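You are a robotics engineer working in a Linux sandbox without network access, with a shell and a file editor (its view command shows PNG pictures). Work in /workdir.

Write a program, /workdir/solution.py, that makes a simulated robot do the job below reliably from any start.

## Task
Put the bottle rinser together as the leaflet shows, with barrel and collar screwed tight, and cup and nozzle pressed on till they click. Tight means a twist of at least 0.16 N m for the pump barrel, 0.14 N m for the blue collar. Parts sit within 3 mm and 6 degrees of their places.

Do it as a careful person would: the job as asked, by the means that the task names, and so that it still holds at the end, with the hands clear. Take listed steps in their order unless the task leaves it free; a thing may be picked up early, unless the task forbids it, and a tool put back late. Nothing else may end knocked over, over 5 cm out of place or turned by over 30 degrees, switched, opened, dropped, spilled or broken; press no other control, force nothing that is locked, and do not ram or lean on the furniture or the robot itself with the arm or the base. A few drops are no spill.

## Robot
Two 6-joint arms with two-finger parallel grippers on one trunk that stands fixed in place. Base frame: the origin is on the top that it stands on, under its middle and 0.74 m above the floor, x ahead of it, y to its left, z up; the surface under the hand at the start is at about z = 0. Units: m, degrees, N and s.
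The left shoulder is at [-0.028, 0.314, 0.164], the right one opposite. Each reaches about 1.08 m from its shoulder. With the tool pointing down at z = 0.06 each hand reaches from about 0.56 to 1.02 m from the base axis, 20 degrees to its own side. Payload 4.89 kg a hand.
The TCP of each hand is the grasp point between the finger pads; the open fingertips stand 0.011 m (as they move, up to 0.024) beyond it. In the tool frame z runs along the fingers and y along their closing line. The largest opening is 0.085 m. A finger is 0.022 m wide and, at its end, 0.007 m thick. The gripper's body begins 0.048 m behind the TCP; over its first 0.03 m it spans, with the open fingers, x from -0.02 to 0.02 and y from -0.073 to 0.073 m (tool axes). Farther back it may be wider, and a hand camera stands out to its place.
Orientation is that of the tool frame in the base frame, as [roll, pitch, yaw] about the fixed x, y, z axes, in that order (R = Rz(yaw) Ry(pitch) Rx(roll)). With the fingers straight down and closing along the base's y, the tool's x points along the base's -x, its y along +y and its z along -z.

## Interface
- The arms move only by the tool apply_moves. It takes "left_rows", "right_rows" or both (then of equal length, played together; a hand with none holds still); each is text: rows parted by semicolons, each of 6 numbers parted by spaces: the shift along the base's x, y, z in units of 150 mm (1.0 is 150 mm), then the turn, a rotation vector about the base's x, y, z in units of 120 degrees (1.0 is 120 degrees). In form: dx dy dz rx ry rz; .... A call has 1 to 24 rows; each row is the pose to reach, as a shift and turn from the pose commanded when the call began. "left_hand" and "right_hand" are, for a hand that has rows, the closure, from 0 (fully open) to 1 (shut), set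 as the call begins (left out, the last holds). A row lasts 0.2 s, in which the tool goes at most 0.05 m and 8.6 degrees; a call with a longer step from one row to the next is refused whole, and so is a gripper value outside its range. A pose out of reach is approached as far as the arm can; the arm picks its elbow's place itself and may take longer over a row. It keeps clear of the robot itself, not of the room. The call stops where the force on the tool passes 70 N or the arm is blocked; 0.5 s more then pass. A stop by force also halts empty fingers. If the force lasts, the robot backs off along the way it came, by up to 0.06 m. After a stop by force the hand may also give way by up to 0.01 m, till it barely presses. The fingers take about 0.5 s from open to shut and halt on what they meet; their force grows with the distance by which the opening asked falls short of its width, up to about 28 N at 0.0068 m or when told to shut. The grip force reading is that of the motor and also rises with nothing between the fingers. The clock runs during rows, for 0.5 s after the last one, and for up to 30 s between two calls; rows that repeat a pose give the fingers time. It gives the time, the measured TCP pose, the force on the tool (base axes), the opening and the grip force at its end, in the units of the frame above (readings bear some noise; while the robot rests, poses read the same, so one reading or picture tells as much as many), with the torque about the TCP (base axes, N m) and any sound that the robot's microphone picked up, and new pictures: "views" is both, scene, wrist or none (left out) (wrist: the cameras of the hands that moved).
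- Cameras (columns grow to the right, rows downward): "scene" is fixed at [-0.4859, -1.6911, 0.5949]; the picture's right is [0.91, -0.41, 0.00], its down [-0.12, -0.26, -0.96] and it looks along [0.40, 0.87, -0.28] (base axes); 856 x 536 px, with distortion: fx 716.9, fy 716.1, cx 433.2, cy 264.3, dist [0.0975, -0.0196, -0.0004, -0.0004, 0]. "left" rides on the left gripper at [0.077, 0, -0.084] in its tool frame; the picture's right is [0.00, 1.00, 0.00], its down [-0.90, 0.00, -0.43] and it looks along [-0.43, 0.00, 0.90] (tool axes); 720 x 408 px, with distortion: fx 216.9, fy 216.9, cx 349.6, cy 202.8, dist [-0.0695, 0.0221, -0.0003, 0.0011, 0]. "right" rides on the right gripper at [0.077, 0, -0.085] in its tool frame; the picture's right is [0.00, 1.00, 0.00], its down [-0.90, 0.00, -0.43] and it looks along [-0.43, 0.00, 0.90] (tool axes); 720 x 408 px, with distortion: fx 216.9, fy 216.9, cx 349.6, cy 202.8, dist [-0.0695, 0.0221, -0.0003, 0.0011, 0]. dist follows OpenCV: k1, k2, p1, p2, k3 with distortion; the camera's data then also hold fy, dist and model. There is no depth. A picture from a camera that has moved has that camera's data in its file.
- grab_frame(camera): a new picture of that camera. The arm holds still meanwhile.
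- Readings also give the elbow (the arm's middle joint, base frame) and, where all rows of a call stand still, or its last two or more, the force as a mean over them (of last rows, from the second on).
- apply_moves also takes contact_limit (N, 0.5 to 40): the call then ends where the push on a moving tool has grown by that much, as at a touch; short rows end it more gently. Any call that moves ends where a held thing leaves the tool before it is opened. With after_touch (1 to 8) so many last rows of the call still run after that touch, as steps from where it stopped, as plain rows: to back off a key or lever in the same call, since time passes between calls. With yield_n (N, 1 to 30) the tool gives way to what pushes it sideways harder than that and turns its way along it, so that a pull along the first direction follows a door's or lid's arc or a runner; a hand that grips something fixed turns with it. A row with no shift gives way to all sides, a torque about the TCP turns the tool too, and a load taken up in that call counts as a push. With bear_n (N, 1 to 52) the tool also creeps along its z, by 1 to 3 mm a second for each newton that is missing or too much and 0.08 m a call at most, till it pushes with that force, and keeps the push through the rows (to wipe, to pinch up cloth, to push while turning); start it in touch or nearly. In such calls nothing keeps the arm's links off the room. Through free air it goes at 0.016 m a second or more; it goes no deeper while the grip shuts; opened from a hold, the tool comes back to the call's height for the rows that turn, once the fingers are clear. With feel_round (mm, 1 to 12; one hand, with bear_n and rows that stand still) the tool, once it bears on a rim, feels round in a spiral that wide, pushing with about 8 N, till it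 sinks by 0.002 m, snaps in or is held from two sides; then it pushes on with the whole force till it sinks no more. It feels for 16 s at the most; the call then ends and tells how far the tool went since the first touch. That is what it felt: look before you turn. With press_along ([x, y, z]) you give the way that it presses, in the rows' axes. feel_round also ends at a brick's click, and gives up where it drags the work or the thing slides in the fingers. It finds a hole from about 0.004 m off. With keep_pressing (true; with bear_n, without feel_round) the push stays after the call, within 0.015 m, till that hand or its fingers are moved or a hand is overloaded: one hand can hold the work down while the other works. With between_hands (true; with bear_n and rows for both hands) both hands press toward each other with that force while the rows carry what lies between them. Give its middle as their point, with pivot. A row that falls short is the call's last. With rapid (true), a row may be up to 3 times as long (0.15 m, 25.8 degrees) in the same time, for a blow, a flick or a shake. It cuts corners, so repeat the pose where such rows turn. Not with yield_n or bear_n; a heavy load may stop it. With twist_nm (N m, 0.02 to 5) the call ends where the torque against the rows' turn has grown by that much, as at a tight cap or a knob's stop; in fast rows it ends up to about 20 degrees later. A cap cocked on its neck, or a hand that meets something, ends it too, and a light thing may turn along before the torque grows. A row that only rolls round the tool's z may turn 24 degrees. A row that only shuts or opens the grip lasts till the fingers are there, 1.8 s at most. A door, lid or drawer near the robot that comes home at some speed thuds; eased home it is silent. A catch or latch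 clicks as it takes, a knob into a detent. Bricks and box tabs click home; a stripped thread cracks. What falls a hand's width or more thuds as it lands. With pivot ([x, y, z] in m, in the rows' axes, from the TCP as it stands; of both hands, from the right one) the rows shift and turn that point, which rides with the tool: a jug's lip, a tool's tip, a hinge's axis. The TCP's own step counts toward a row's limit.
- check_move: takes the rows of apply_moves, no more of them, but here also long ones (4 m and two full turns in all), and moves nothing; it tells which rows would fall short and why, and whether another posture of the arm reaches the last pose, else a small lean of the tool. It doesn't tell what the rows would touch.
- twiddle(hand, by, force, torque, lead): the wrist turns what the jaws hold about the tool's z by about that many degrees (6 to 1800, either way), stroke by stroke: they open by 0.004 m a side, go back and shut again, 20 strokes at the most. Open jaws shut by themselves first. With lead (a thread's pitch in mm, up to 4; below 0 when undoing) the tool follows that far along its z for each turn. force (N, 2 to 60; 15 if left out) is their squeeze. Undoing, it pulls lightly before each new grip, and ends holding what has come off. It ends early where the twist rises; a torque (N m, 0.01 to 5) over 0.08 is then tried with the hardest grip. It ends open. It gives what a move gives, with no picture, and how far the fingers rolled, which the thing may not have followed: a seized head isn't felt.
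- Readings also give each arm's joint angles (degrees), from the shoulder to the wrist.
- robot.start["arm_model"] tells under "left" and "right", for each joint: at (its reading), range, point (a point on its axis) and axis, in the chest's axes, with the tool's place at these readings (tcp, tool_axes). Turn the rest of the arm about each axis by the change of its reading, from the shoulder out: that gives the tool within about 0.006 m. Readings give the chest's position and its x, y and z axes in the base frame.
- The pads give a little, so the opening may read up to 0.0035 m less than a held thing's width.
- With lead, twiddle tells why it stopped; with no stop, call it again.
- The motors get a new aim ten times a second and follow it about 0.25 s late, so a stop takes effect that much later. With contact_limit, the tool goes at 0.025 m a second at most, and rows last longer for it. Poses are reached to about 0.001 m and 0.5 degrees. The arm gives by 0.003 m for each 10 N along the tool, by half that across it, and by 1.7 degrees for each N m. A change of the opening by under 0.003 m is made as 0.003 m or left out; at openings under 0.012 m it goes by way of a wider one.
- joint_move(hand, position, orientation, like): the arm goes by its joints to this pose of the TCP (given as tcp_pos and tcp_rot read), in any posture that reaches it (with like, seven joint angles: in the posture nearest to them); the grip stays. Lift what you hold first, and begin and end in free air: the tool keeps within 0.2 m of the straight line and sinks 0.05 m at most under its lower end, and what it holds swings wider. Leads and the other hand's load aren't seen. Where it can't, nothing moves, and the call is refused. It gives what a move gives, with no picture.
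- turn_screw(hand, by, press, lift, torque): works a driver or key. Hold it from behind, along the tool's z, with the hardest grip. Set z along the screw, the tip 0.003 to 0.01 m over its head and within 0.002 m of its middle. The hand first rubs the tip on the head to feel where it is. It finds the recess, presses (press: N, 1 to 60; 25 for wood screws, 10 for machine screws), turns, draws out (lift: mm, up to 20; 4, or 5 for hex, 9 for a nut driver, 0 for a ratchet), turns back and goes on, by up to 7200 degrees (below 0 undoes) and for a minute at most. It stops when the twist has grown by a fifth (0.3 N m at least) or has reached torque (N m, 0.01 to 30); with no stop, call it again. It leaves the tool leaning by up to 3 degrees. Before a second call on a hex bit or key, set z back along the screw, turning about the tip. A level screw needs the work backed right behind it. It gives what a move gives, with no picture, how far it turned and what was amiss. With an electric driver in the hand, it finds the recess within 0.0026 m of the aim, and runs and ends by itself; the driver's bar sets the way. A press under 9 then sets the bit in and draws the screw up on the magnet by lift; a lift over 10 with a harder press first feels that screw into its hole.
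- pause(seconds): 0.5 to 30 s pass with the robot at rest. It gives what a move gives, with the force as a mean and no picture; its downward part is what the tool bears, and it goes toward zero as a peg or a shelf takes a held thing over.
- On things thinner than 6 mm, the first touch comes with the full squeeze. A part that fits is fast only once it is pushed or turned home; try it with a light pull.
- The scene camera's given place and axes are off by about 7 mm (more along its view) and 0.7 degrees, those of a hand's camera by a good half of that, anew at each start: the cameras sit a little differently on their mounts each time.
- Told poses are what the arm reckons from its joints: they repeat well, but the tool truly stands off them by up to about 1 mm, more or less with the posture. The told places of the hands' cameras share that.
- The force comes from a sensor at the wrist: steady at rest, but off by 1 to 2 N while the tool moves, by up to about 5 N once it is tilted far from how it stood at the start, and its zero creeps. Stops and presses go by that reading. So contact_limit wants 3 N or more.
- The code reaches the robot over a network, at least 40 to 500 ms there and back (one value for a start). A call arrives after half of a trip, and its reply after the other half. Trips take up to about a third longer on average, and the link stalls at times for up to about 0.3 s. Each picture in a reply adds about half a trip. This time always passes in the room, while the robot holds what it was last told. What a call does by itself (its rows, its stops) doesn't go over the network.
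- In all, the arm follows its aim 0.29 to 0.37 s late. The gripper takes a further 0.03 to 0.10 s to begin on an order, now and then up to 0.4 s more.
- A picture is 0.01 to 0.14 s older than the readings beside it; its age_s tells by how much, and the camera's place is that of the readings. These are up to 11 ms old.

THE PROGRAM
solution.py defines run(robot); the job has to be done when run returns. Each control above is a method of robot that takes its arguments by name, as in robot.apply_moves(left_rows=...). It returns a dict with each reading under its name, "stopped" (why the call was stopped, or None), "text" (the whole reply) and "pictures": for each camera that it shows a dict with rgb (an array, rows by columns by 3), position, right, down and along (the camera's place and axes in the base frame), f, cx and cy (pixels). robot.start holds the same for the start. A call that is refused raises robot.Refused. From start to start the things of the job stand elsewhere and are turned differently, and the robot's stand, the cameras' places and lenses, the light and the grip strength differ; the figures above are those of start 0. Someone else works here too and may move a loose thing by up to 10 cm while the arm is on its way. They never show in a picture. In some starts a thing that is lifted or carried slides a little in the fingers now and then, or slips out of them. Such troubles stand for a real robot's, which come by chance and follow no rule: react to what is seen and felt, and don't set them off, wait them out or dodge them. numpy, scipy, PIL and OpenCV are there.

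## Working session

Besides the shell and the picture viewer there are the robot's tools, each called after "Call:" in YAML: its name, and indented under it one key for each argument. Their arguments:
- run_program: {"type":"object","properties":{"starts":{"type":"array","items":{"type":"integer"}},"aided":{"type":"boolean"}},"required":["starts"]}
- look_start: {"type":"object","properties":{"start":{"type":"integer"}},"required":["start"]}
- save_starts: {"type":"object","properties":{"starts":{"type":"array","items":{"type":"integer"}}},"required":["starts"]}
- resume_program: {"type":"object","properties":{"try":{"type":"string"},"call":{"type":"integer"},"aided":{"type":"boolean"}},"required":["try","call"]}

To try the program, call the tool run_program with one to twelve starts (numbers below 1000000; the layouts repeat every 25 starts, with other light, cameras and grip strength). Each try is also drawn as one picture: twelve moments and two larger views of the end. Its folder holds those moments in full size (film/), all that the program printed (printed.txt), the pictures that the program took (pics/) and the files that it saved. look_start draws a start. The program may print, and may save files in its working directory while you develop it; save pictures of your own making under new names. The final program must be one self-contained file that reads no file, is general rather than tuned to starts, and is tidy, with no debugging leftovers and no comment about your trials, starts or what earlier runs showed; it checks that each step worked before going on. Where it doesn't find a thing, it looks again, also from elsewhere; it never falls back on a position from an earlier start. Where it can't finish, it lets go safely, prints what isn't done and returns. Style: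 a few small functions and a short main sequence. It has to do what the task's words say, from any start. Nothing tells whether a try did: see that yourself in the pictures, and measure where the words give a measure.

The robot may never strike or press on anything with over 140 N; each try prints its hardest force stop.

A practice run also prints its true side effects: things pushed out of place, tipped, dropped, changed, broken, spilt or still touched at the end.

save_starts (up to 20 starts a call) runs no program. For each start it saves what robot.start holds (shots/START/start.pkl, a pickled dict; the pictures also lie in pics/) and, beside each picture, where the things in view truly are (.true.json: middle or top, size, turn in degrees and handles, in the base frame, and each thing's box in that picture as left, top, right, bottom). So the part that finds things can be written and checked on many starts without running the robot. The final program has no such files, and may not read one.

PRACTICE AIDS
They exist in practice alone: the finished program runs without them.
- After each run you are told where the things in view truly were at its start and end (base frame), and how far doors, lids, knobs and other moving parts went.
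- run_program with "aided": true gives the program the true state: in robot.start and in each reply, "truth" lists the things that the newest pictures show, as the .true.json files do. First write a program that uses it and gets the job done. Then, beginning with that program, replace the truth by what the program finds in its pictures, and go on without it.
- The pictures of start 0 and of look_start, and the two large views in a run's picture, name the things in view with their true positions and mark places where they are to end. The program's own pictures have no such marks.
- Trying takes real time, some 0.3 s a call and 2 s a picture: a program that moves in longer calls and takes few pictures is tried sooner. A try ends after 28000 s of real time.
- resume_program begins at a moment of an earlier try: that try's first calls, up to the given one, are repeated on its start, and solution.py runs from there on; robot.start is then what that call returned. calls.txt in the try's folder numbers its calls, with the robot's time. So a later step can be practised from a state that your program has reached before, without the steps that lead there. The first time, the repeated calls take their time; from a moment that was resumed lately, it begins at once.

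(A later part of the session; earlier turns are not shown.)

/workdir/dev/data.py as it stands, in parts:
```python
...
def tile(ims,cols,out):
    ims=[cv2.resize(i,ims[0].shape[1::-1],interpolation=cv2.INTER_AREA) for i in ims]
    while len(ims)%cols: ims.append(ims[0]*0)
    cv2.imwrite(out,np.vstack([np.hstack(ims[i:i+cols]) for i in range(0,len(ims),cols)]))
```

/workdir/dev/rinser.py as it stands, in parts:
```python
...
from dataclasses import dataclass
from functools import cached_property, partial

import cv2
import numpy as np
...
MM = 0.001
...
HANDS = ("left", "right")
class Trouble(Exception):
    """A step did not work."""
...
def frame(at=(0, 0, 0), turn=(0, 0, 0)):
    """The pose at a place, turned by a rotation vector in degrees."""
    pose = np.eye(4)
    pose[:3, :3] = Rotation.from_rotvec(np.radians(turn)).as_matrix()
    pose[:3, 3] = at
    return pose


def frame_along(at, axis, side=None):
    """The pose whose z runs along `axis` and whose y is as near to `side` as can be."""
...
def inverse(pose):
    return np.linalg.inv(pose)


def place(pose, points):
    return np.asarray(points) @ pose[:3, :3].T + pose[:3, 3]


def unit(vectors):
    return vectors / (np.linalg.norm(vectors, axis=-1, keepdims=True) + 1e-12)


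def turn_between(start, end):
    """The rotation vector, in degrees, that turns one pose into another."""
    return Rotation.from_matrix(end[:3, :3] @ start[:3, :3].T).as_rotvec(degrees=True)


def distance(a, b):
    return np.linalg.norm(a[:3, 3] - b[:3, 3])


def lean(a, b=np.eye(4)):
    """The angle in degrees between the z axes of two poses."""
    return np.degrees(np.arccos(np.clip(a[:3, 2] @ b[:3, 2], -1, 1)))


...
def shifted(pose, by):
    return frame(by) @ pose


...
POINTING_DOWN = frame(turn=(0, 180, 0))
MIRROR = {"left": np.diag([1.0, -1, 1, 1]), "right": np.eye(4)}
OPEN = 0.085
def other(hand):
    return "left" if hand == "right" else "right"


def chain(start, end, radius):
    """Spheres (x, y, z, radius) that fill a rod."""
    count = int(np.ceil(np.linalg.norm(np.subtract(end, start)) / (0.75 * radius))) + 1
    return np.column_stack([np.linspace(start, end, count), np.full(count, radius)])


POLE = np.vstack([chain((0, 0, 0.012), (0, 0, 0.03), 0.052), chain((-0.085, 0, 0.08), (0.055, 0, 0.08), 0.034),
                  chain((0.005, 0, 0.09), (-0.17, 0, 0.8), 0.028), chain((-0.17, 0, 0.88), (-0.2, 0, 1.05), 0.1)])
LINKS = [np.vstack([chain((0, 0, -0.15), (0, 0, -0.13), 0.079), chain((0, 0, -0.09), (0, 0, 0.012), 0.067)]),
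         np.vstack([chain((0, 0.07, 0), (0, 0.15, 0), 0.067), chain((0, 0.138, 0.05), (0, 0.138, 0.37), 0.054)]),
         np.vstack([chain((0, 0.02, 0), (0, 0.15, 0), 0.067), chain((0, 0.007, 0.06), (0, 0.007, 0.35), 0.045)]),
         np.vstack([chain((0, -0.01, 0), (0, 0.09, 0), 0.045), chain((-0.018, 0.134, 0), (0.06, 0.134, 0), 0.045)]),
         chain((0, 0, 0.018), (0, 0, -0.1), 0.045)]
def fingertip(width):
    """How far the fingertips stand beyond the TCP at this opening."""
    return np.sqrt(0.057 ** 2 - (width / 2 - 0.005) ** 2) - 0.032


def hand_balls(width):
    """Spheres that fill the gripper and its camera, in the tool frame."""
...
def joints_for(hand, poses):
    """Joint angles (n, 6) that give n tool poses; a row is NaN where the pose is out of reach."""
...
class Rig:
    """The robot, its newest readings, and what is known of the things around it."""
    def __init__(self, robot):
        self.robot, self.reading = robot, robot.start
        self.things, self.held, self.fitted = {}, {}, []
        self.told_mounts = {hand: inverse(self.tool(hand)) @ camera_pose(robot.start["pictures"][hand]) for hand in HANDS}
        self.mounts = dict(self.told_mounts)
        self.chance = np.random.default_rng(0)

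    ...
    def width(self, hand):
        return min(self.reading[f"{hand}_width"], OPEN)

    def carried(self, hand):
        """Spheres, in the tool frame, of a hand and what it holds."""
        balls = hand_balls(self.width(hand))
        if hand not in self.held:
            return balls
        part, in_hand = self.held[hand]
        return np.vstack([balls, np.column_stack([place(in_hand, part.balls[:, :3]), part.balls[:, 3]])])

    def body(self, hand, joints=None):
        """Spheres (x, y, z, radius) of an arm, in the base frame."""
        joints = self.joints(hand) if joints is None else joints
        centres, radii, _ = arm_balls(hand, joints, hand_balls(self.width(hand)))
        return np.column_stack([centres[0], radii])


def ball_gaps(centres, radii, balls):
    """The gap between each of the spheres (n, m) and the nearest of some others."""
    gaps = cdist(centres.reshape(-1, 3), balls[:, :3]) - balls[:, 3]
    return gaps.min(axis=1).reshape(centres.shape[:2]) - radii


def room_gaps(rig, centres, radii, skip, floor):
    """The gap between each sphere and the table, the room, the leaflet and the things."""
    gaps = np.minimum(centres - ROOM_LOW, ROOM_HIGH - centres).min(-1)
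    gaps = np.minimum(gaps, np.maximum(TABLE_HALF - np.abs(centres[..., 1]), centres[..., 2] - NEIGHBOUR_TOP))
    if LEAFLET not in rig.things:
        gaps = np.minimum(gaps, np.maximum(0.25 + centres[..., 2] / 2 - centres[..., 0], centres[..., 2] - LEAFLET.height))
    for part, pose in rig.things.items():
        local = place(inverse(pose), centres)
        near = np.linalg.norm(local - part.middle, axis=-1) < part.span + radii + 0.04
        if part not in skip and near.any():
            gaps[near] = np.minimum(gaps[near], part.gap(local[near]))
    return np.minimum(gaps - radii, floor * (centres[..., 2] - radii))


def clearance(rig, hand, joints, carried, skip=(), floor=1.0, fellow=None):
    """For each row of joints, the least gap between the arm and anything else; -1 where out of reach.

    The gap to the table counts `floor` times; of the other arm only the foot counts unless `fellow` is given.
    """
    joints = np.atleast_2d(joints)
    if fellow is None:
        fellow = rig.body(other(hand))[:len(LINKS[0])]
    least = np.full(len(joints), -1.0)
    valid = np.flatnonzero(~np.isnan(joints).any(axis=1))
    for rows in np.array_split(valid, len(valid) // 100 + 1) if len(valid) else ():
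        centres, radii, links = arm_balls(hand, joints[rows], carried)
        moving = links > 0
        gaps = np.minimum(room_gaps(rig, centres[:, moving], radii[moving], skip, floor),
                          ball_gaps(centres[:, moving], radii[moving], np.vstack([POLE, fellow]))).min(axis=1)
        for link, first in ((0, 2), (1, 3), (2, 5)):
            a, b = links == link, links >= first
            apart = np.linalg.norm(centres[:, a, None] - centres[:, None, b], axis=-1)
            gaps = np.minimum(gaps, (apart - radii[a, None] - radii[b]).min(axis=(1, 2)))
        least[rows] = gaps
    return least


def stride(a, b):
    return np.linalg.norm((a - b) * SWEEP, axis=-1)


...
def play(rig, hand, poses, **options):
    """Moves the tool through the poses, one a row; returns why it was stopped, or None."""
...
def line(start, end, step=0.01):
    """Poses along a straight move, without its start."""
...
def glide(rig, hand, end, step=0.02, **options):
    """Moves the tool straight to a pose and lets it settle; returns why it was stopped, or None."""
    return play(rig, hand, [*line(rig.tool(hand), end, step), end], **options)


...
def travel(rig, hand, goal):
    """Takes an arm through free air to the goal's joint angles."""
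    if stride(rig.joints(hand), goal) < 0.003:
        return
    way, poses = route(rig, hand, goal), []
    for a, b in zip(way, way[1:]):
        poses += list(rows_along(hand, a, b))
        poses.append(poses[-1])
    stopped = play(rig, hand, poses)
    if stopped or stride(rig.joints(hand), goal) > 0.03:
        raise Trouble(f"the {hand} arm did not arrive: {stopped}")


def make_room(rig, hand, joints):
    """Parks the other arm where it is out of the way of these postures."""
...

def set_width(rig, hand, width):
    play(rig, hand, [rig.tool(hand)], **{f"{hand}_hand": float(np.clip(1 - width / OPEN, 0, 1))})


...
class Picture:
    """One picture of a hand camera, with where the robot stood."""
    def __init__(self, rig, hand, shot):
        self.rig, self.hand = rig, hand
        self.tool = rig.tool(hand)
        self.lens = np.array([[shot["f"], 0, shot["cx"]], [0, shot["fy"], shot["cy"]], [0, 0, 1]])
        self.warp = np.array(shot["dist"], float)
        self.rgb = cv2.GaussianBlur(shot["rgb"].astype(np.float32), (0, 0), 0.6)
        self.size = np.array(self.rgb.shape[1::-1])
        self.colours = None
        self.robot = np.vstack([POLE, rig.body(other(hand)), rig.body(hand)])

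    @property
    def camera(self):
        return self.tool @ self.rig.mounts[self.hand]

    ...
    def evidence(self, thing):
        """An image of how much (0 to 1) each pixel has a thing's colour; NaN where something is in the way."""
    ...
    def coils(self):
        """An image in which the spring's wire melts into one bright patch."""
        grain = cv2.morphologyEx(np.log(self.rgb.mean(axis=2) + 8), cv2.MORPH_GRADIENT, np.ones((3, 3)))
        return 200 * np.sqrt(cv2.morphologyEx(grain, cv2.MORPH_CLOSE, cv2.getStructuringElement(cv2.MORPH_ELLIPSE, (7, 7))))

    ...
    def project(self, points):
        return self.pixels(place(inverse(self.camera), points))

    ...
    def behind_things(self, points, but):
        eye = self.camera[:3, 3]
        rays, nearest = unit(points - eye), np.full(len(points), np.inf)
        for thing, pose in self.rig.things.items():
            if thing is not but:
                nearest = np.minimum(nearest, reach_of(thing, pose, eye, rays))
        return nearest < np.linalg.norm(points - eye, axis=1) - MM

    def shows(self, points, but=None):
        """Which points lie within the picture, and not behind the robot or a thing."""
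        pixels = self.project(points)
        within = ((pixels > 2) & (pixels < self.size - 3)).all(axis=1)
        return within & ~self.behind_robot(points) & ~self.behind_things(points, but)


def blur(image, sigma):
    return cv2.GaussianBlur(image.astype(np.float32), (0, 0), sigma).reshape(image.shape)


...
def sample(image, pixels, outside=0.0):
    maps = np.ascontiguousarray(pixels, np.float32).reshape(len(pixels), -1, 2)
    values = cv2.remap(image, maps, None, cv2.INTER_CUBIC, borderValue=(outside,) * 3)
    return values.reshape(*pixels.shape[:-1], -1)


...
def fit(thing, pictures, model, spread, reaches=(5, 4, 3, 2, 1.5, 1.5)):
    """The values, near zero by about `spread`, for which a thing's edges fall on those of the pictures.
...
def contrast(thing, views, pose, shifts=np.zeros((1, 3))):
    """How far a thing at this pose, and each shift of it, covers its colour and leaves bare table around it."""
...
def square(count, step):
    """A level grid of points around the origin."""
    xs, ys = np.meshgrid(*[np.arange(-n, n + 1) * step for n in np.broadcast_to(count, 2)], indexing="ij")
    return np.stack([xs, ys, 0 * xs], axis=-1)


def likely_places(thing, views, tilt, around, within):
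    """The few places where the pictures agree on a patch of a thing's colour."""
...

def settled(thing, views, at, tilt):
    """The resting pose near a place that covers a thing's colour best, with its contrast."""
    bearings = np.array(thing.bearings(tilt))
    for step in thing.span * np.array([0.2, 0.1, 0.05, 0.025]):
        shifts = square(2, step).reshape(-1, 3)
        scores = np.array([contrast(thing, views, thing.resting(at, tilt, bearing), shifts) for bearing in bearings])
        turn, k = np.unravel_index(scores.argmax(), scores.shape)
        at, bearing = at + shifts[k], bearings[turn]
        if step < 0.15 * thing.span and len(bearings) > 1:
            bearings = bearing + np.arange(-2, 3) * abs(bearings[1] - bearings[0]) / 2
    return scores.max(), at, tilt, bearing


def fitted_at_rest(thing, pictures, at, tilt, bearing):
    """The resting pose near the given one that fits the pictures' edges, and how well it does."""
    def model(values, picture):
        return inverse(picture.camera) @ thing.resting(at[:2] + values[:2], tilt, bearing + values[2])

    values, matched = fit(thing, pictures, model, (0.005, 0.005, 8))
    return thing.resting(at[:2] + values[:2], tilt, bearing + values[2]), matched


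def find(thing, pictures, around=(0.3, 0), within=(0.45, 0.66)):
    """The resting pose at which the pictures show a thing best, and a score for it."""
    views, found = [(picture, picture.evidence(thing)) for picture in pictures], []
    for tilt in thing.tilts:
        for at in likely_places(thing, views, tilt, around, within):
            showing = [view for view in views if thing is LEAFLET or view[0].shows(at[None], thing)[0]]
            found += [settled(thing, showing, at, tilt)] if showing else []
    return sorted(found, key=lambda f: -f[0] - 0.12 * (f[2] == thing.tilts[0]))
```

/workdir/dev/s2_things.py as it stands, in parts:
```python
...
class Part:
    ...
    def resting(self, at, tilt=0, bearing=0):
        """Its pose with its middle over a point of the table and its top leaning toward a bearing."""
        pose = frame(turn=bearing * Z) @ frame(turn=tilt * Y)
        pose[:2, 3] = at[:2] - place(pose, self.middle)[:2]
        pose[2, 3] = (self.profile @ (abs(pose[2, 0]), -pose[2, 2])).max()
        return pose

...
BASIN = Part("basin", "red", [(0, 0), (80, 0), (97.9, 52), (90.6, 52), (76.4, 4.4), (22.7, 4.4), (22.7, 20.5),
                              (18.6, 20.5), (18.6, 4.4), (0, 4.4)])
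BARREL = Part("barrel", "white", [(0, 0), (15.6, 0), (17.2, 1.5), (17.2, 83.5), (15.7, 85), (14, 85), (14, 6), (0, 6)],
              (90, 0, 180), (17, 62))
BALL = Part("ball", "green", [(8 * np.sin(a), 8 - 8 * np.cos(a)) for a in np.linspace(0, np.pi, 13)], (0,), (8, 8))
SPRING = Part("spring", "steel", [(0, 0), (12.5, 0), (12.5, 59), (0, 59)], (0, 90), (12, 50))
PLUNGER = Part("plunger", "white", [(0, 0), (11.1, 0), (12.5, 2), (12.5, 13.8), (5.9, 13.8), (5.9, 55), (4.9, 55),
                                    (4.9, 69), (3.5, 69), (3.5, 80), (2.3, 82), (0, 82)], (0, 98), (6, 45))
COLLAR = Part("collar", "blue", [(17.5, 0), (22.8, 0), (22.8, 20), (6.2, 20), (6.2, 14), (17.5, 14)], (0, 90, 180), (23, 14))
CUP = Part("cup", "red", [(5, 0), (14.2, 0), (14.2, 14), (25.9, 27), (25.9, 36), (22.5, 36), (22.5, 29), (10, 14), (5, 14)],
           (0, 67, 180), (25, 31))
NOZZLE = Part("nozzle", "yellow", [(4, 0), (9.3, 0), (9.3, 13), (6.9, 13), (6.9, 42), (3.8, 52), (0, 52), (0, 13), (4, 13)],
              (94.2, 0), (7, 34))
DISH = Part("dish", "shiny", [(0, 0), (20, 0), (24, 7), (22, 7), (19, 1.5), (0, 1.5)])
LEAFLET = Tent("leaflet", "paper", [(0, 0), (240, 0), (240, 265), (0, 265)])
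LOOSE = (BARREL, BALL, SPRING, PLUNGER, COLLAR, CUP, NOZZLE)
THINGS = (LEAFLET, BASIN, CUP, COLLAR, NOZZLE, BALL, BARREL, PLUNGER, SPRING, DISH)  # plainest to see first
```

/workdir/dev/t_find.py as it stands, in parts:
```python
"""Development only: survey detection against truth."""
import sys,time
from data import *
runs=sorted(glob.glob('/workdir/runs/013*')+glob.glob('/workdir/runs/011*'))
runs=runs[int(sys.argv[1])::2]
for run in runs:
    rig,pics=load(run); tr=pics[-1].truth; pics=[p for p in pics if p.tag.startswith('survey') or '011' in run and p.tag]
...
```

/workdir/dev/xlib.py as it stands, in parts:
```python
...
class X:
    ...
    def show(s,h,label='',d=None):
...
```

```bash
cd /workdir/dev
python - <<'E'
s=open('s2_things.py').read()
s=s.replace("(0, 90), (12, 50))","(0, 90), (12, 55))").replace("(0, 90, 180), (23, 14))","(0, 90, 180), (22.7, 23))").replace("(94.2, 0), (7, 34))","(94.2, 0), (7, 38))")
open('s2_things.py','w').write(s)

s=open('s4_motion.py').read()
s=s.replace("return np.minimum(gaps - radii, floor * (centres[..., 2] - radii))","return np.minimum(gaps - radii, floor * (centres[..., 2] - radii) + 0.02 * (radii < 0.005))")
s=s.replace('''    if stride(rig.joints(hand), goal) < 0.003:
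        return
''','''    if np.isnan(goal).any():
        raise Trouble(f"the {hand} arm cannot reach that far")
    if stride(rig.joints(hand), goal) < 0.003:
        return
''')
s=s.replace('''def stride(a, b):''','''def room_along(rig, hand, courses, width, skip=()):
    """For each course of tool poses (n, k, 4, 4), the least gap along it; -1 where the arm can't follow it."""
    joints = joints_for(hand, courses).reshape(len(courses), -1, 6)
    joints[~(np.ptp(joints, axis=1) < 60).all(axis=1)] = np.nan
    return clearance(rig, hand, joints.reshape(-1, 6), hand_balls(width), skip).reshape(joints.shape[:2]).min(axis=1)


def stride(a, b):''')
s=s.replace('''def set_width(''','''def go(rig, hand, pose):
    """Takes the tool to a pose, after getting the other arm out of the way."""
    joints = joints_for(hand, pose)[0]
    if not np.isnan(joints).any():
        make_room(rig, hand, joints)
    travel(rig, hand, joints)


def set_width(''')
open('s4_motion.py','w').write(s)

s=open('s1_geometry.py').read()
s+='''

def backed(pose, by):
    """A tool pose drawn back along its own axis."""
    return pose @ frame(-by * Z)


def spun(pose, about, degrees):
    """A pose turned anticlockwise about the upright line through a point."""
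    return frame(about, degrees * Z) @ shifted(pose, -about)
'''
open('s1_geometry.py','w').write(s)

s=open('s5_pictures.py').read()
s=s.replace('''        self.robot = np.vstack([POLE, rig.body(other(hand)), rig.body(hand)])
''','''        self.robot = np.vstack([POLE, rig.body(other(hand)), rig.body(hand)])
        self.held = [(part, rig.tool(holder) @ in_hand) for holder, (part, in_hand) in rig.held.items()]
''').replace("for thing, pose in self.rig.things.items():","for thing, pose in [*self.rig.things.items(), *self.held]:")
a=s.index("def settled"); 
s=s[:a]+'''def settled(thing, views, at, tilt):
    """The contrast, place, tilt and bearing of the resting pose near a place that covers a thing's colour best."""
    bearings = np.array(thing.bearings(tilt))
    for step in thing.span * np.array([0.2, 0.1, 0.05, 0.025]):
        shifts = square(2, step).reshape(-1, 3)
        scores = np.array([contrast(thing, views, thing.resting(at, tilt, bearing), shifts) for bearing in bearings])
        turn, k = np.unravel_index(scores.argmax(), scores.shape)
        at, bearing = at + shifts[k], bearings[turn]
        if step < 0.15 * thing.span and len(bearings) > 1:
            bearings = bearing + np.arange(-2, 3) * abs(bearings[1] - bearings[0]) / 2
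    return scores.max(), at, tilt, bearing


def fitted_at_rest(thing, pictures, at, tilt, bearing):
    """The resting pose near the given one that fits the pictures' edges, and how well it does."""
    def pose(values):
        return thing.resting(at[:2] + values[:2], tilt, bearing + values[2])

    values, matched = fit(thing, pictures, lambda v, picture: inverse(picture.camera) @ pose(v), (0.005, 0.005, 8))
    return pose(values), matched


def find(thing, pictures, around=(0.3, 0), within=(0.45, 0.66)):
    """The resting pose at which the pictures show a thing best, and its contrast there (0 if they don't)."""
    views, guesses = [(picture, picture.evidence(thing)) for picture in pictures], []
    for tilt in thing.tilts:
        for at in likely_places(thing, views, tilt, around, within):
            showing = [view for view in views if thing is LEAFLET or view[0].shows(at[None], thing)[0]]
            guesses += [settled(thing, showing, at, tilt)] if showing else []
    best, top = (0, 0, None), max([guess[0] for guess in guesses], default=0)
    for score, at, tilt, bearing in guesses:
        for flip in (0, 180)[:2 if tilt % 180 else 1] if score > top - 0.15 else ():
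            pose, matched = fitted_at_rest(thing, pictures, at, tilt, bearing + flip)
            score = contrast(thing, views, pose)[0]
            best = max(best, (score + 0.4 * matched + 0.05 * (tilt == thing.tilts[0]), score, pose), key=lambda b: b[0])
    return best[2], best[1]
'''
open('s5_pictures.py','w').write(s)
E
cat > s6_looking.py <<'E'


# ---------------------------------------------------------------- looking for things

LOOKOUT = 0.38  # the height from which the table is surveyed
SURVEY = [(0.4, -0.22, 0), (0.3, -0.05, -90), (0.33, -0.25, -155), (0.4, -0.45, -120)]  # x, y, yaw; mirrored for the left
OUTSKIRTS = [(0.25, -0.65, 90), (-0.25, -0.45, 150), (0.5, -0.1, -60)]
GLIMPSED, CERTAIN = 0.15, 0.45  # contrasts


def middle_of(rig, thing):
    return place(rig.things[thing], thing.middle)


def aimed(target, slant, bearing, roll):
    """The tool pose with the TCP at a target and the hand leaning back toward a bearing."""
    return frame(target, bearing * Z) @ frame(turn=slant * Y) @ POINTING_DOWN @ frame(turn=roll * Z)


def snap(rig, hand):
    play(rig, hand, [rig.tool(hand)], views="wrist")
    return Picture(rig, hand, rig.reading["pictures"][hand])


def look_from(rig, stations):
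    """Pictures from those of the (hand, tool pose) stations that can be reached."""
    pictures = []
    for hand, pose in stations:
        try:
            go(rig, hand, pose)
        except Trouble:
            continue
        pictures.append(snap(rig, hand))
    return pictures


def survey(rig, views):
    poses = [frame((x, y, LOOKOUT), yaw * Z) @ POINTING_DOWN for x, y, yaw in views]
    return look_from(rig, [(hand, MIRROR[hand] @ pose @ MIRROR[hand]) for hand in HANDS for pose in poses])


def viewpoints(rig, hand, target, back, slant, free=0.05):
    """Tool poses, aimed at a target from some way back, that give the camera a view to within `free` of it."""
    poses = np.array([backed(aimed(target, slant, bearing, roll), back)
                      for bearing in range(0, 360, 15) for roll in (range(0, 360, 45) if slant else [0])])
    eye = rig.mounts[hand][:3, 3]
    sight = chain(eye, back * Z + free * unit(eye - back * Z), 0.008)
    gaps = clearance(rig, hand, joints_for(hand, poses), np.vstack([hand_balls(OPEN), sight]))
    return poses[gaps > 0.012]


def calibrate(rig, hand):
    """Works out how a hand's camera sits on its mount, from views of the basin at several rolls."""
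    def model(values, picture):
        return inverse(picture.camera @ frame(values[:3], values[3:6])) @ shifted(rig.things[BASIN], (*values[6:], 0))

    for _ in range(3):
        pictures = []
        for order, back in ((1, 0.26), (-1, 0.14)):
            options = (viewpoints(rig, hand, middle_of(rig, BASIN), back, slant, 0.13) for slant in (0, 20, 40, 55))
            poses = next((poses for poses in options if len(poses) > 9), None)
            if poses is not None:
                rolls = joints_for(hand, poses)[:, 5]
                chosen = [np.argmin(np.abs(rolls - roll)) for roll in np.percentile(rolls, (12, 50, 88))[::order]]
                pictures += look_from(rig, [(hand, pose) for pose in poses[chosen]])
        values, matched = fit(BASIN, pictures, model, [0.004] * 3 + [0.4] * 3 + [0.005] * 2, (9, 7, 5, 4, 3, 2, 1.5, 1.5))
        print('calib', hand, len(pictures), values.round(4), matched)  # DEBUG
        if matched > 0.5:
            rig.mounts[hand] = rig.mounts[hand] @ frame(values[:3], values[3:6])
            rig.things[BASIN] = shifted(rig.things[BASIN], (*values[6:], 0))
            return pictures
        review(rig, BASIN, pictures[-2:])
    raise Trouble(f"the {hand} camera could not be lined up on the basin")


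def spot_things(rig, things, pictures):
    """Notes where the pictures show these things; returns those that they don't show."""
    for thing in things:
        pose, score = find(thing, pictures)
        print('spot', thing.name, round(score, 2), None if pose is None else place(pose, thing.middle).round(3))  # DEBUG
        if score > GLIMPSED:
            rig.things[thing] = pose
    return [thing for thing in things if thing not in rig.things]


def take_stock(rig):
    """Finds the things on the table and lines both cameras up."""
    for hand in HANDS:
        glide(rig, hand, shifted(rig.tool(hand), (LOOKOUT - rig.tool(hand)[2, 3]) * Z), 0.04)
    pictures = survey(rig, SURVEY)
    if BASIN in spot_things(rig, (LEAFLET, BASIN), pictures):
        pictures += survey(rig, OUTSKIRTS)
        if BASIN in spot_things(rig, (LEAFLET, BASIN), pictures):
            raise Trouble("the basin is nowhere to be seen")
    for hand in HANDS:
        pictures += calibrate(rig, hand)
    if set(spot_things(rig, [thing for thing in THINGS if thing is not BASIN], pictures)) & set(LOOSE):
        spot_things(rig, [thing for thing in THINGS if thing not in rig.things], pictures + survey(rig, OUTSKIRTS))


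def end_faces(pose, picture):
    """The barrel's end that a picture shows: +1 or -1 along its axis, with points of its face; or 0."""
    for side, height in ((1, BARREL.height), (-1, 0)):
        points = place(pose, height * Z + square(3, 0.0026).reshape(-1, 3))
        if side * unit(picture.camera[:3, 3] - points[24]) @ pose[:3, 2] > 0.5 and picture.shows(points, BARREL).all():
            return side, points
    return 0, None


def open_end_up(pose, before, pictures):
    """The barrel's pose with its axis toward the open end, whose face is the unevenly lit one."""
    agrees = pose[:3, 2] @ before[:3, 2] > -0.5
    for picture in pictures:
        side, points = end_faces(pose, picture)
        if side:
            face = sample(blur(picture.rgb.mean(axis=2), 1), picture.project(points))
            print('face', side, round(face.std() / face.mean(), 3))  # DEBUG
            agrees = (face.std() > 0.05 * face.mean()) == (side > 0)
    return pose if agrees else pose @ frame(BARREL.height * Z, 180 * Y)


def review(rig, thing, pictures):
    """Looks for a thing around where it was; corrects its pose and says so if it is plainly there."""
    before = rig.things[thing]
    for within in (0.012, 0.13):
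        pose, score = find(thing, pictures, middle_of(rig, thing)[:2], (within, within))
        print('review', thing.name, within, round(score, 2), None if pose is None else ((place(pose, thing.middle) - middle_of(rig, thing)) * 1000).round(1), None if pose is None else round(lean(pose)))  # DEBUG
        if score > CERTAIN:
            rig.things[thing] = open_end_up(pose, before, pictures) if thing is BARREL else pose
            if thing is BASIN:
                rig.things.update({part: seat_of(rig, part) for part in rig.fitted})
            return True
    return False


def review_around(rig, thing, pictures):
    """Reviews a thing and its neighbours; forgets the thing's place if it isn't there."""
    for neighbour in THINGS[1:]:
        if neighbour in rig.things and neighbour not in (thing, *rig.fitted):
            middle = middle_of(rig, neighbour)
            near = np.linalg.norm(middle - middle_of(rig, thing)) < neighbour.radius + 0.13
            if near and any(picture.shows(middle[None], neighbour)[0] for picture in pictures):
                review(rig, neighbour, pictures)
    if not review(rig, thing, pictures):
        rig.last_seen[thing] = middle_of(rig, thing)
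        del rig.things[thing]
    return thing in rig.things


def nearest_station(rig, stations):
    """Of several (hand, tool pose) stations, the one that takes the least moving, in a list."""
    return sorted(stations, key=lambda s: stride(joints_for(*s)[0], rig.joints(s[0])))[:1]


def look_at_barrel_end(rig):
    """Looks at one end of the lying barrel, to learn which is the open one."""
    pose, stations = rig.things[BARREL], []
    for side, height in ((1, BARREL.height), (-1, 0)):
        end = place(pose, height * Z)
        for hand, slant in product(HANDS, (30, 45)):
            stations += [(hand, tool) for tool in viewpoints(rig, hand, end, 0.13, slant)
                         if side * unit(place(tool, rig.mounts[hand][:3, 3]) - end) @ pose[:3, 2] > 0.62]
    pictures = look_from(rig, nearest_station(rig, stations))
    if pictures and not review_around(rig, BARREL, pictures):
        raise Trouble("the barrel is not where it seemed to be")


def search(rig, thing):
    """Looks for a lost thing, first where it was last seen and then all over the table."""
    stations = [(hand, tool) for hand in HANDS if thing in rig.last_seen
                for tool in viewpoints(rig, hand, rig.last_seen[thing] * (1, 1, 0), 0.28, 0)]
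    pictures = look_from(rig, nearest_station(rig, stations))
    for views in ([], SURVEY, OUTSKIRTS):
        pictures += survey(rig, views)
        if pictures and not spot_things(rig, [thing], pictures):
            stations = [(hand, tool) for hand in HANDS for slant in (0, 25)
                        for tool in viewpoints(rig, hand, middle_of(rig, thing), 0.14, slant)]
            closer = look_from(rig, nearest_station(rig, stations))
            pictures += closer
            if closer and review_around(rig, thing, closer):
                return
            rig.things.pop(thing, None)
    raise Trouble(f"the {thing.name} is nowhere to be seen")
E
cat > s7_handling.py <<'E'


# ---------------------------------------------------------------- picking up and setting down

HOVER, RISE = 0.08, 0.05  # how far back the hand stops to look, and how far a part is first lifted
SAFE_GAP = 4 * MM
SEATS = {BARREL: 0.005, BALL: 0.011, SPRING: 0.011, PLUNGER: 0.071, COLLAR: 0.076, CUP: 0.126, NOZZLE: 0.14}


@dataclass
class Grip:
    """A way to hold a part: which hand, the part's pose in the tool frame, and how wide the fingers come."""
    hand: str
    in_hand: np.ndarray
    opening: float

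    def tool(self, pose):
        return pose @ inverse(self.in_hand)


def seat_of(rig, part):
    return shifted(rig.things[BASIN], SEATS[part] * Z)


def grip_pose(part, pose, slant, bearing, roll):
    """The tool pose whose pads close on a part's waist, raised to keep the fingertips off the table."""
    radius, height = part.waist
    if slant or lean(pose) > 1:
        height = min(height, 0.7 * part.height)
    tips = aimed(place(pose, height * Z), slant, bearing, roll) @ frame(0.012 * Z)
    tips[2, 3] = max(tips[2, 3], 0.002 + 0.011 * np.sin(np.radians(slant)))
    return backed(tips, fingertip(2 * radius))


def handling_course(tool):
    return [tool, backed(tool, HOVER / 2), backed(tool, HOVER), shifted(tool, RISE * Z)]


def grips(rig, part, pose, hands, slants):
    """The ways to take a part that rests at this pose, the roomiest first."""
    lying = np.hypot(*pose[:2, 2]) > 0.1
    bearings = np.degrees(np.arctan2(pose[1, 2], pose[0, 2])) + np.arange(0, 360, 180 if lying else 15)
    tools = [grip_pose(part, pose, slant, bearing, roll)
             for slant, bearing in product(slants, bearings) for roll in ((0, 180) if slant else (0,))]
    courses, found = np.array([handling_course(tool) for tool in tools]), []
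    for hand, play_in_grip in product(hands, (0.024, 0.012)):
        opening = 2 * part.waist[0] + play_in_grip
        gaps = room_along(rig, hand, courses, opening, skip=[part])
        fingers = hand_balls(opening)
        for tool, gap in zip(tools, gaps):
            if gap > SAFE_GAP and (part.gap(place(inverse(pose) @ tool, fingers[:, :3])) > fingers[:, 3] + 2 * MM).all():
                effort = stride(joints_for(hand, tool)[0], rig.joints(hand))
                found.append((min(gap, 0.02) + play_in_grip / 4 - 0.002 * effort, Grip(hand, inverse(tool) @ pose, opening)))
    return [grip for _, grip in sorted(found, key=lambda pair: -pair[0])]


def free_spots(rig, part):
    """Bare places, well within the table, where a part could be set down; the handiest first."""
    places = square((6, 12), 0.035).reshape(-1, 3) + (0.33, -0.02, 0)
    room = room_gaps(rig, places[None] + 0.02 * Z, np.zeros(len(places)), [part], 100)[0]
    room = np.minimum(room, ball_gaps(places[None], 0, np.vstack([POLE, *map(rig.foot, HANDS)]))[0])
    merit, spots = np.minimum(room, 0.1) - 0.08 * np.linalg.norm(places - middle_of(rig, BASIN), axis=1), []
    for k in np.argsort(-merit):
        if room[k] > part.span + 0.01 and all(np.linalg.norm(places[k] - spot) > 0.07 for spot in spots):
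            spots.append(places[k])
    return spots[:12]


def set_downs(rig, part, grip, tilts):
    """Poses in which a part, held like this, can be set down on the table."""
    for tilt, spot in product(tilts, free_spots(rig, part)):
        poses = [part.resting(spot, tilt, bearing) @ frame(turn=spin * Z)
                 for bearing in range(0, 360, 20) for spin in ((0, 180) if tilt % 180 else (0,))]
        poses = [pose for pose in poses if lean(grip.tool(pose), POINTING_DOWN) < 62]
        if poses:
            gaps = room_along(rig, grip.hand, np.array([handling_course(grip.tool(pose)) for pose in poses]),
                              grip.opening, skip=[part])
            yield from (poses[k] for k in np.argsort(-gaps)[:6 if tilt % 180 else 1] if gaps[k] > 2 * SAFE_GAP)


def plan_move(rig, part, pose, hands, set_down_count):
    """The grip, and the pose to set the part down in, that start its way into one of the hands, upright."""
    if not set_down_count:
        return next(((grip, None) for grip in grips(rig, part, pose, hands, [0]) if lean(pose) < 1), None)
    tilts = [0] if set_down_count == 1 else sorted(part.tilts)[:2]
    for grip in grips(rig, part, pose, HANDS, (0, 20, 33, 45, 55))[:12]:
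        for target in islice(set_downs(rig, part, grip, tilts), 6):
            if plan_move(rig, part, target, hands, set_down_count - 1):
                return grip, target
    return None


def look_round(rig, hand):
    """A picture from here and, if there is room to roll the wrist, one from another side."""
    tool, pictures = rig.tool(hand), []
    for roll in (80, -80, 50, -50):
        poses = line(tool, tool @ frame(turn=roll * Z))
        joints = joints_for(hand, poses)
        if np.abs(joints - rig.joints(hand)).max() < 90 and clearance(
                rig, hand, joints, rig.carried(hand), fellow=rig.body(other(hand))).min() > 0.01:
            play(rig, hand, [*poses, poses[-1]])
            pictures.append(snap(rig, hand))
            glide(rig, hand, tool)
            break
    return pictures + [snap(rig, hand)]


def check_held(rig, hand):
    part, in_hand = rig.held[hand]
    if abs(rig.width(hand) - 2 * part.waist[0]) > 4 * MM:
        raise Trouble(f"the {part.name} is not in the fingers as it should be")


def pick_up(rig, part, grip):
    """Takes a part and lifts it; returns False if a close look shows that it lies otherwise than planned."""
    hand, planned = grip.hand, grip.tool(rig.things[part])
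    go(rig, hand, backed(planned, HOVER))
    set_width(rig, hand, grip.opening)
    before = rig.things[part]
    if not review_around(rig, part, look_round(rig, hand)):
        return False
    pose = rig.things[part]
    tool = min((grip.tool(pose @ frame(turn=spin * Z)) for spin in (0, 180)), key=lambda t: np.linalg.norm(turn_between(t, planned)))
    if distance(before, pose) > 0.015 or lean(before, pose) > 10 or room_along(
            rig, hand, np.array([handling_course(tool)]), grip.opening, skip=[part])[0] < SAFE_GAP / 2:
        return False
    glide(rig, hand, backed(tool, HOVER - 0.02))
    if glide(rig, hand, tool, 0.005, contact_limit=5):
        glide(rig, hand, backed(tool, HOVER))
        raise Trouble(f"the fingers met something on their way to the {part.name}")
    glide(rig, hand, tool)
    set_width(rig, hand, 0)
    in_hand = inverse(rig.tool(hand)) @ tool @ grip.in_hand
    in_hand[1, 3] = 0
    rig.held[hand] = part, in_hand
    rig.last_seen[part] = middle_of(rig, part)
    del rig.things[part]
    check_held(rig, hand)
    snap(rig, hand)  # DEBUG
    glide(rig, hand, shifted(rig.tool(hand), RISE * Z))
    check_held(rig, hand)
    return True


def unload(rig, hand):
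    """Rises by as much as the arm has given under its push."""
    push = max(rig.reading[f"{hand}_wrist_force"][2], 0)
    glide(rig, hand, shifted(rig.tool(hand), 0.3 * MM * push * Z))


def let_go(rig, hand):
    """Opens the fingers and draws them back clear of the part."""
    part, _ = rig.held.pop(hand)
    set_width(rig, hand, 2 * part.waist[0] + 0.014)
    glide(rig, hand, backed(rig.tool(hand), HOVER), 0.01)


def set_down(rig, hand, pose):
    """Lowers the held part till it touches the table, and leaves it there in this pose."""
    part, in_hand = rig.held[hand]
    tool = pose @ inverse(in_hand)
    go(rig, hand, shifted(tool, RISE * Z))
    check_held(rig, hand)
    snap(rig, hand)  # DEBUG
    glide(rig, hand, shifted(tool, 0.015 * Z))
    glide(rig, hand, shifted(tool, -0.003 * Z), 0.002, contact_limit=3)
    print('set down', part.name, ((rig.tool(hand) - tool)[:3, 3] * 1000).round(1))  # DEBUG
    let_go(rig, hand)
    rig.things[part] = part.resting(place(pose, part.middle), lean(pose), np.degrees(np.arctan2(pose[1, 2], pose[0, 2])) if lean(pose) > 1 else 0)


def fetch(rig, part):
    """Gets a part, upright and gripped from above, into a hand that can work over the basin; returns the hand."""
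    for _ in range(8):
        if part not in rig.things:
            search(rig, part)
        if part is BARREL and 45 < lean(rig.things[part]) < 135:
            look_at_barrel_end(rig)
        hands = [hand for hand in HANDS if len(free_arc(rig, hand, part)) > 7]
        moves = (plan_move(rig, part, rig.things[part], hands, count) for count in range(3))
        grip, target = next(filter(None, moves), (None, None))
        if grip is None:
            raise Trouble(f"no hand can get at the {part.name}")
        print('move', part.name, grip.hand, hands, 'slant', round(lean(grip.tool(rig.things[part]), POINTING_DOWN)), grip.opening, None if target is None else (target[:3, 3].round(3), round(lean(target))))  # DEBUG
        if pick_up(rig, part, grip):
            if target is None:
                return grip.hand
            set_down(rig, grip.hand, target)
    raise Trouble(f"the {part.name} could not be got hold of")
E
cat > s8_job.py <<'E'


# ---------------------------------------------------------------- putting the rinser together

ROLL_STEP = 8  # degrees
# The height of each part's foot when it is let go, or when it first meets its thread or its catch.
ENGAGED = {BARREL: 0.014, BALL: 0.091, SPRING: 0.051, PLUNGER: 0.071, COLLAR: 0.085, CUP: 0.128, NOZZLE: 0.142}
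TIGHT = {BARREL: 0.16, COLLAR: 0.14}  # N m


def stack_top(rig):
    return max([BASIN.height] + [SEATS[part] + part.height for part in rig.fitted])


def free_arc(rig, hand, part):
    """The longest run of clockwise rolls, as tool poses over a part's seat, for which there is room."""
    low = shifted(rig.things[BASIN], (SEATS[part] if part in TIGHT else ENGAGED[part]) * Z)
    tools = [shifted(grip_pose(part, frame(), 0, -roll, 0), low[:3, 3]) for roll in range(0, 360, ROLL_STEP)]
    rise = (stack_top(rig) + 0.015 - low[2, 3]) * Z
    courses = np.array([[tool, shifted(tool, rise)] for tool in tools])
    free = np.tile(room_along(rig, hand, courses, 2 * part.waist[0] + 0.014, skip=[part, *rig.fitted]) > 0.007, 2)
    rolls = np.tile(joints_for(hand, tools)[:, 5], 2)
    runs = [[]]
    for k in range(len(free)):
        if not free[k] or abs(rolls[k] - rolls[k - 1]) > 2 * ROLL_STEP:
            runs.append([])
        if free[k]:
            runs[-1].append(tools[k % len(tools)])
    return max(runs, key=len)


def foot_of(rig, hand):
    return (rig.tool(hand) @ rig.held[hand][1])[:3, 3]


def over_basin(rig, hand, roll, height):
    """The tool pose, rolled like `roll`, that holds the part upright on the basin's axis with its foot at a height."""
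    in_hand = rig.held[hand][1]
    return frame_along(rig.things[BASIN][:3, 3] + height * Z, Z, (roll @ in_hand)[:3, 1]) @ inverse(in_hand)


def line_up(rig, hand):
    """Carries the held part over the basin, and centres it there by sight."""
    part = rig.held[hand][0]
    for _ in range(4):
        arc = free_arc(rig, hand, part)
        if not arc:
            raise Trouble(f"the {hand} hand has no room over the basin")
        if part not in TIGHT:
            arc = [nearest_station(rig, [(hand, tool) for tool in arc[len(arc) // 6:len(arc) - len(arc) // 6]])[0][1]]
        before = rig.things[BASIN]
        go(rig, hand, over_basin(rig, hand, arc[0], stack_top(rig) + 0.015))
        check_held(rig, hand)
        if not review(rig, BASIN, [snap(rig, hand)]):
            raise Trouble("the basin is not where it was")
        if distance(before, rig.things[BASIN]) < 0.006:
            return arc
    raise Trouble("the basin does not stay still")


def lower_in(rig, hand, roll):
    """Lowers the held part into its place, feeling for the opening if it lands on a rim."""
    part = rig.held[hand][0]
    engaged = ENGAGED[part]
    mouth = 0.021 if part is BARREL else stack_top(rig)
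    for _ in range(2):
        glide(rig, hand, over_basin(rig, hand, roll, max(mouth + 0.008, engaged)))
    for _ in range(3):
        deeper = 0 if part in (BALL, SPRING) else 0.003
        touched = glide(rig, hand, shifted(rig.tool(hand), (engaged - deeper - foot_of(rig, hand)[2]) * Z), 0.003, contact_limit=3.5)
        print('lowered', part.name, bool(touched), round((foot_of(rig, hand)[2] - engaged) * 1000, 1))  # DEBUG
        if not touched or foot_of(rig, hand)[2] < engaged + 0.003:
            return
        play(rig, hand, [rig.tool(hand)] * 3, bear_n=8, feel_round=4)
        unload(rig, hand)
    raise Trouble(f"the {part.name} does not go in")


def turn(rig, hand, degrees, step=ROLL_STEP, **options):
    """Turns the tool clockwise about the held part's axis; returns why it was stopped, or None."""
    for some in np.array_split(np.arange(abs(degrees) // step), abs(degrees) // step // 25 + 1):
        tool, foot = rig.tool(hand), foot_of(rig, hand)
        poses = [spun(tool, foot, -np.sign(degrees) * step * (k + 1)) for k in range(len(some))]
        if play(rig, hand, poses, **options):
            break
    return rig.reading["stopped"]


def screw_tight(rig, hand, arc):
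    """Screws the held part down stroke by stroke, pushing so that the basin stays still, till it is tight."""
    part, stroke = rig.held[hand][0], ROLL_STEP * (len(arc) - 2)
    for _ in range(1600 // stroke + 2):
        play(rig, hand, [rig.tool(hand)] * 3, bear_n=12)
        if turn(rig, hand, stroke, bear_n=12, twist_nm=0.25):
            play(rig, hand, [rig.tool(hand)] * 3, bear_n=12)
            turn(rig, hand, 5, 1, bear_n=12)
        twist, height = rig.reading[f"{hand}_ft_torque"][2], foot_of(rig, hand)[2] - SEATS[part]
        print('stroke', part.name, twist, round(height * 1000, 1))  # DEBUG
        unload(rig, hand)
        if twist > 1.8 * TIGHT[part]:
            if height > 0.004:
                raise Trouble(f"the {part.name} jams before it is down")
            return
        set_width(rig, hand, 2 * part.waist[0] + 0.014)
        back = (np.degrees(np.arctan2(*(rig.tool(hand)[:3, :3].T @ arc[0][:3, 0])[1::-1])) - ROLL_STEP) % -360 + ROLL_STEP
        turn(rig, hand, int(back))
        set_width(rig, hand, 0)
        check_held(rig, hand)
    raise Trouble(f"the {part.name} does not get tight")


def press_home(rig, hand):
    """Presses the held part down till it clicks."""
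    part = rig.held[hand][0]
    for push in (12, 25, 35):
        play(rig, hand, [rig.tool(hand)] * 6, bear_n=push)
        clicked = any(word in rig.reading["text"] for word in ("snap", "click"))
        print('press', part.name, push, clicked, round((foot_of(rig, hand)[2] - SEATS[part]) * 1000, 1))  # DEBUG
        if clicked:
            break
    unload(rig, hand)
    if not clicked:
        raise Trouble(f"the {part.name} does not click")


def fit_part(rig, part):
    hand = fetch(rig, part)
    arc = line_up(rig, hand)
    lower_in(rig, hand, arc[0])
    if part in TIGHT:
        screw_tight(rig, hand, arc)
    elif part in (CUP, NOZZLE):
        press_home(rig, hand)
    let_go(rig, hand)
    rig.fitted.append(part)
    rig.things[part] = seat_of(rig, part)
    snap(rig, hand)  # DEBUG


def recover(rig):
    """Empties the hands after a step that went wrong."""
    for hand, (part, in_hand) in list(rig.held.items()):
        rig.last_seen[part] = foot_of(rig, hand)
        if rig.width(hand) > 0.005:
            raise NotImplementedError
        let_go(rig, hand)


def run(robot):
    rig = Rig(robot)
    try:
        take_stock(rig)
        for part in LOOSE:
            for attempt in range(5):
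                try:
                    robot.tag = part.name  # DEBUG
                    fit_part(rig, part)
                    break
                except Trouble as trouble:
                    print(f"Trying again: {trouble}.")
                    recover(rig)
            else:
                raise Trouble(f"the {part.name} could not be fitted")
        print("The rinser is put together.")
    except Trouble as trouble:
        print(f"Stopped: {trouble}. Not fitted: {', '.join(part.name for part in LOOSE if part not in rig.fitted)}.")
E
python - <<'E'
s=open('/workdir/dev/s1_geometry.py').read()
s=s.replace("from functools import cached_property, partial\n","from functools import cached_property, partial\nfrom itertools import islice, product\n")
open('/workdir/dev/s1_geometry.py','w').write(s)
s=open('/workdir/dev/s4_motion.py').read()
s=s.replace("self.things, self.held, self.fitted = {}, {}, []","self.things, self.last_seen, self.held, self.fitted = {}, {}, {}, []")
s=s.replace('''        return np.column_stack([centres[0], radii])
''','''        return np.column_stack([centres[0], radii])

    def foot(self, hand):
        return self.body(hand)[:len(LINKS[0])]
''').replace("fellow = rig.body(other(hand))[:len(LINKS[0])]","fellow = rig.foot(other(hand))")
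open('/workdir/dev/s4_motion.py','w').write(s)
E
./build.sh; python -c "import rinser"; cat layouts.py; wc -l rinser.py
```

```text
import json,cv2,numpy as np
def layout(s):
    d={}
    for cam in ['scene','left','right']:
        for th in json.load(open(f'/workdir/shots/{s}/pics/000_{cam}.true.json'))['things']:
            d.setdefault(th['name'],th)
    return d
if __name__=='__main__':
    tiles=[]
    for s in range(25):
        d=layout(s); im=np.full((290,390,3),255,np.uint8)
        P=lambda x,y:(int(195-y*280),int(230-x*280))
        for y in(.42,-.42): cv2.circle(im,P(.06,y),int(.076*280),(90,90,90),-1)
        cv2.circle(im,P(0,0),int(.05*280),(0,0,0),-1)
        col={'rinser basin':(0,0,220),'valve ball':(0,160,0),'pump spring':(120,120,120),'pump plunger':(200,0,200),'pump barrel':(200,200,0),'blue collar':(255,0,0),'neck cup':(0,0,150),'spray nozzle':(0,190,255),'little dish':(200,200,200)}
        print(s,[n for n in col if n not in d],[n for n in d if n not in col])
        for n,t in d.items():
            c=t['centre']
            if n=='leaflet':
                b=cv2.boxPoints(((c[0],c[1]),(t['size'][0],t['size'][1]),t['yaw']))
                cv2.polylines(im,[np.array([P(*p) for p in b])],True,(0,0,0))
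            elif n in col:
                if t['tilt']>45:
                    a=np.radians(t['yaw']);h=t['size'][2]/2
                    cv2.line(im,P(c[0]-h*np.cos(a),c[1]-h*np.sin(a)),P(c[0]+h*np.cos(a),c[1]+h*np.sin(a)),col[n],int(t['size'][0]*280))
                else: cv2.circle(im,P(*c[:2]),max(2,int(t['size'][0]*140)),col[n],-1)
        cv2.putText(im,str(s),(5,20),0,.7,(0,0,0),2); cv2.rectangle(im,(0,0),(389,289),(0,0,0))
        tiles.append(im)
    cv2.imwrite('/tmp/lay.png',np.vstack([np.hstack(tiles[i*5:i*5+5]) for i in range(5)]))
1329 rinser.py
```

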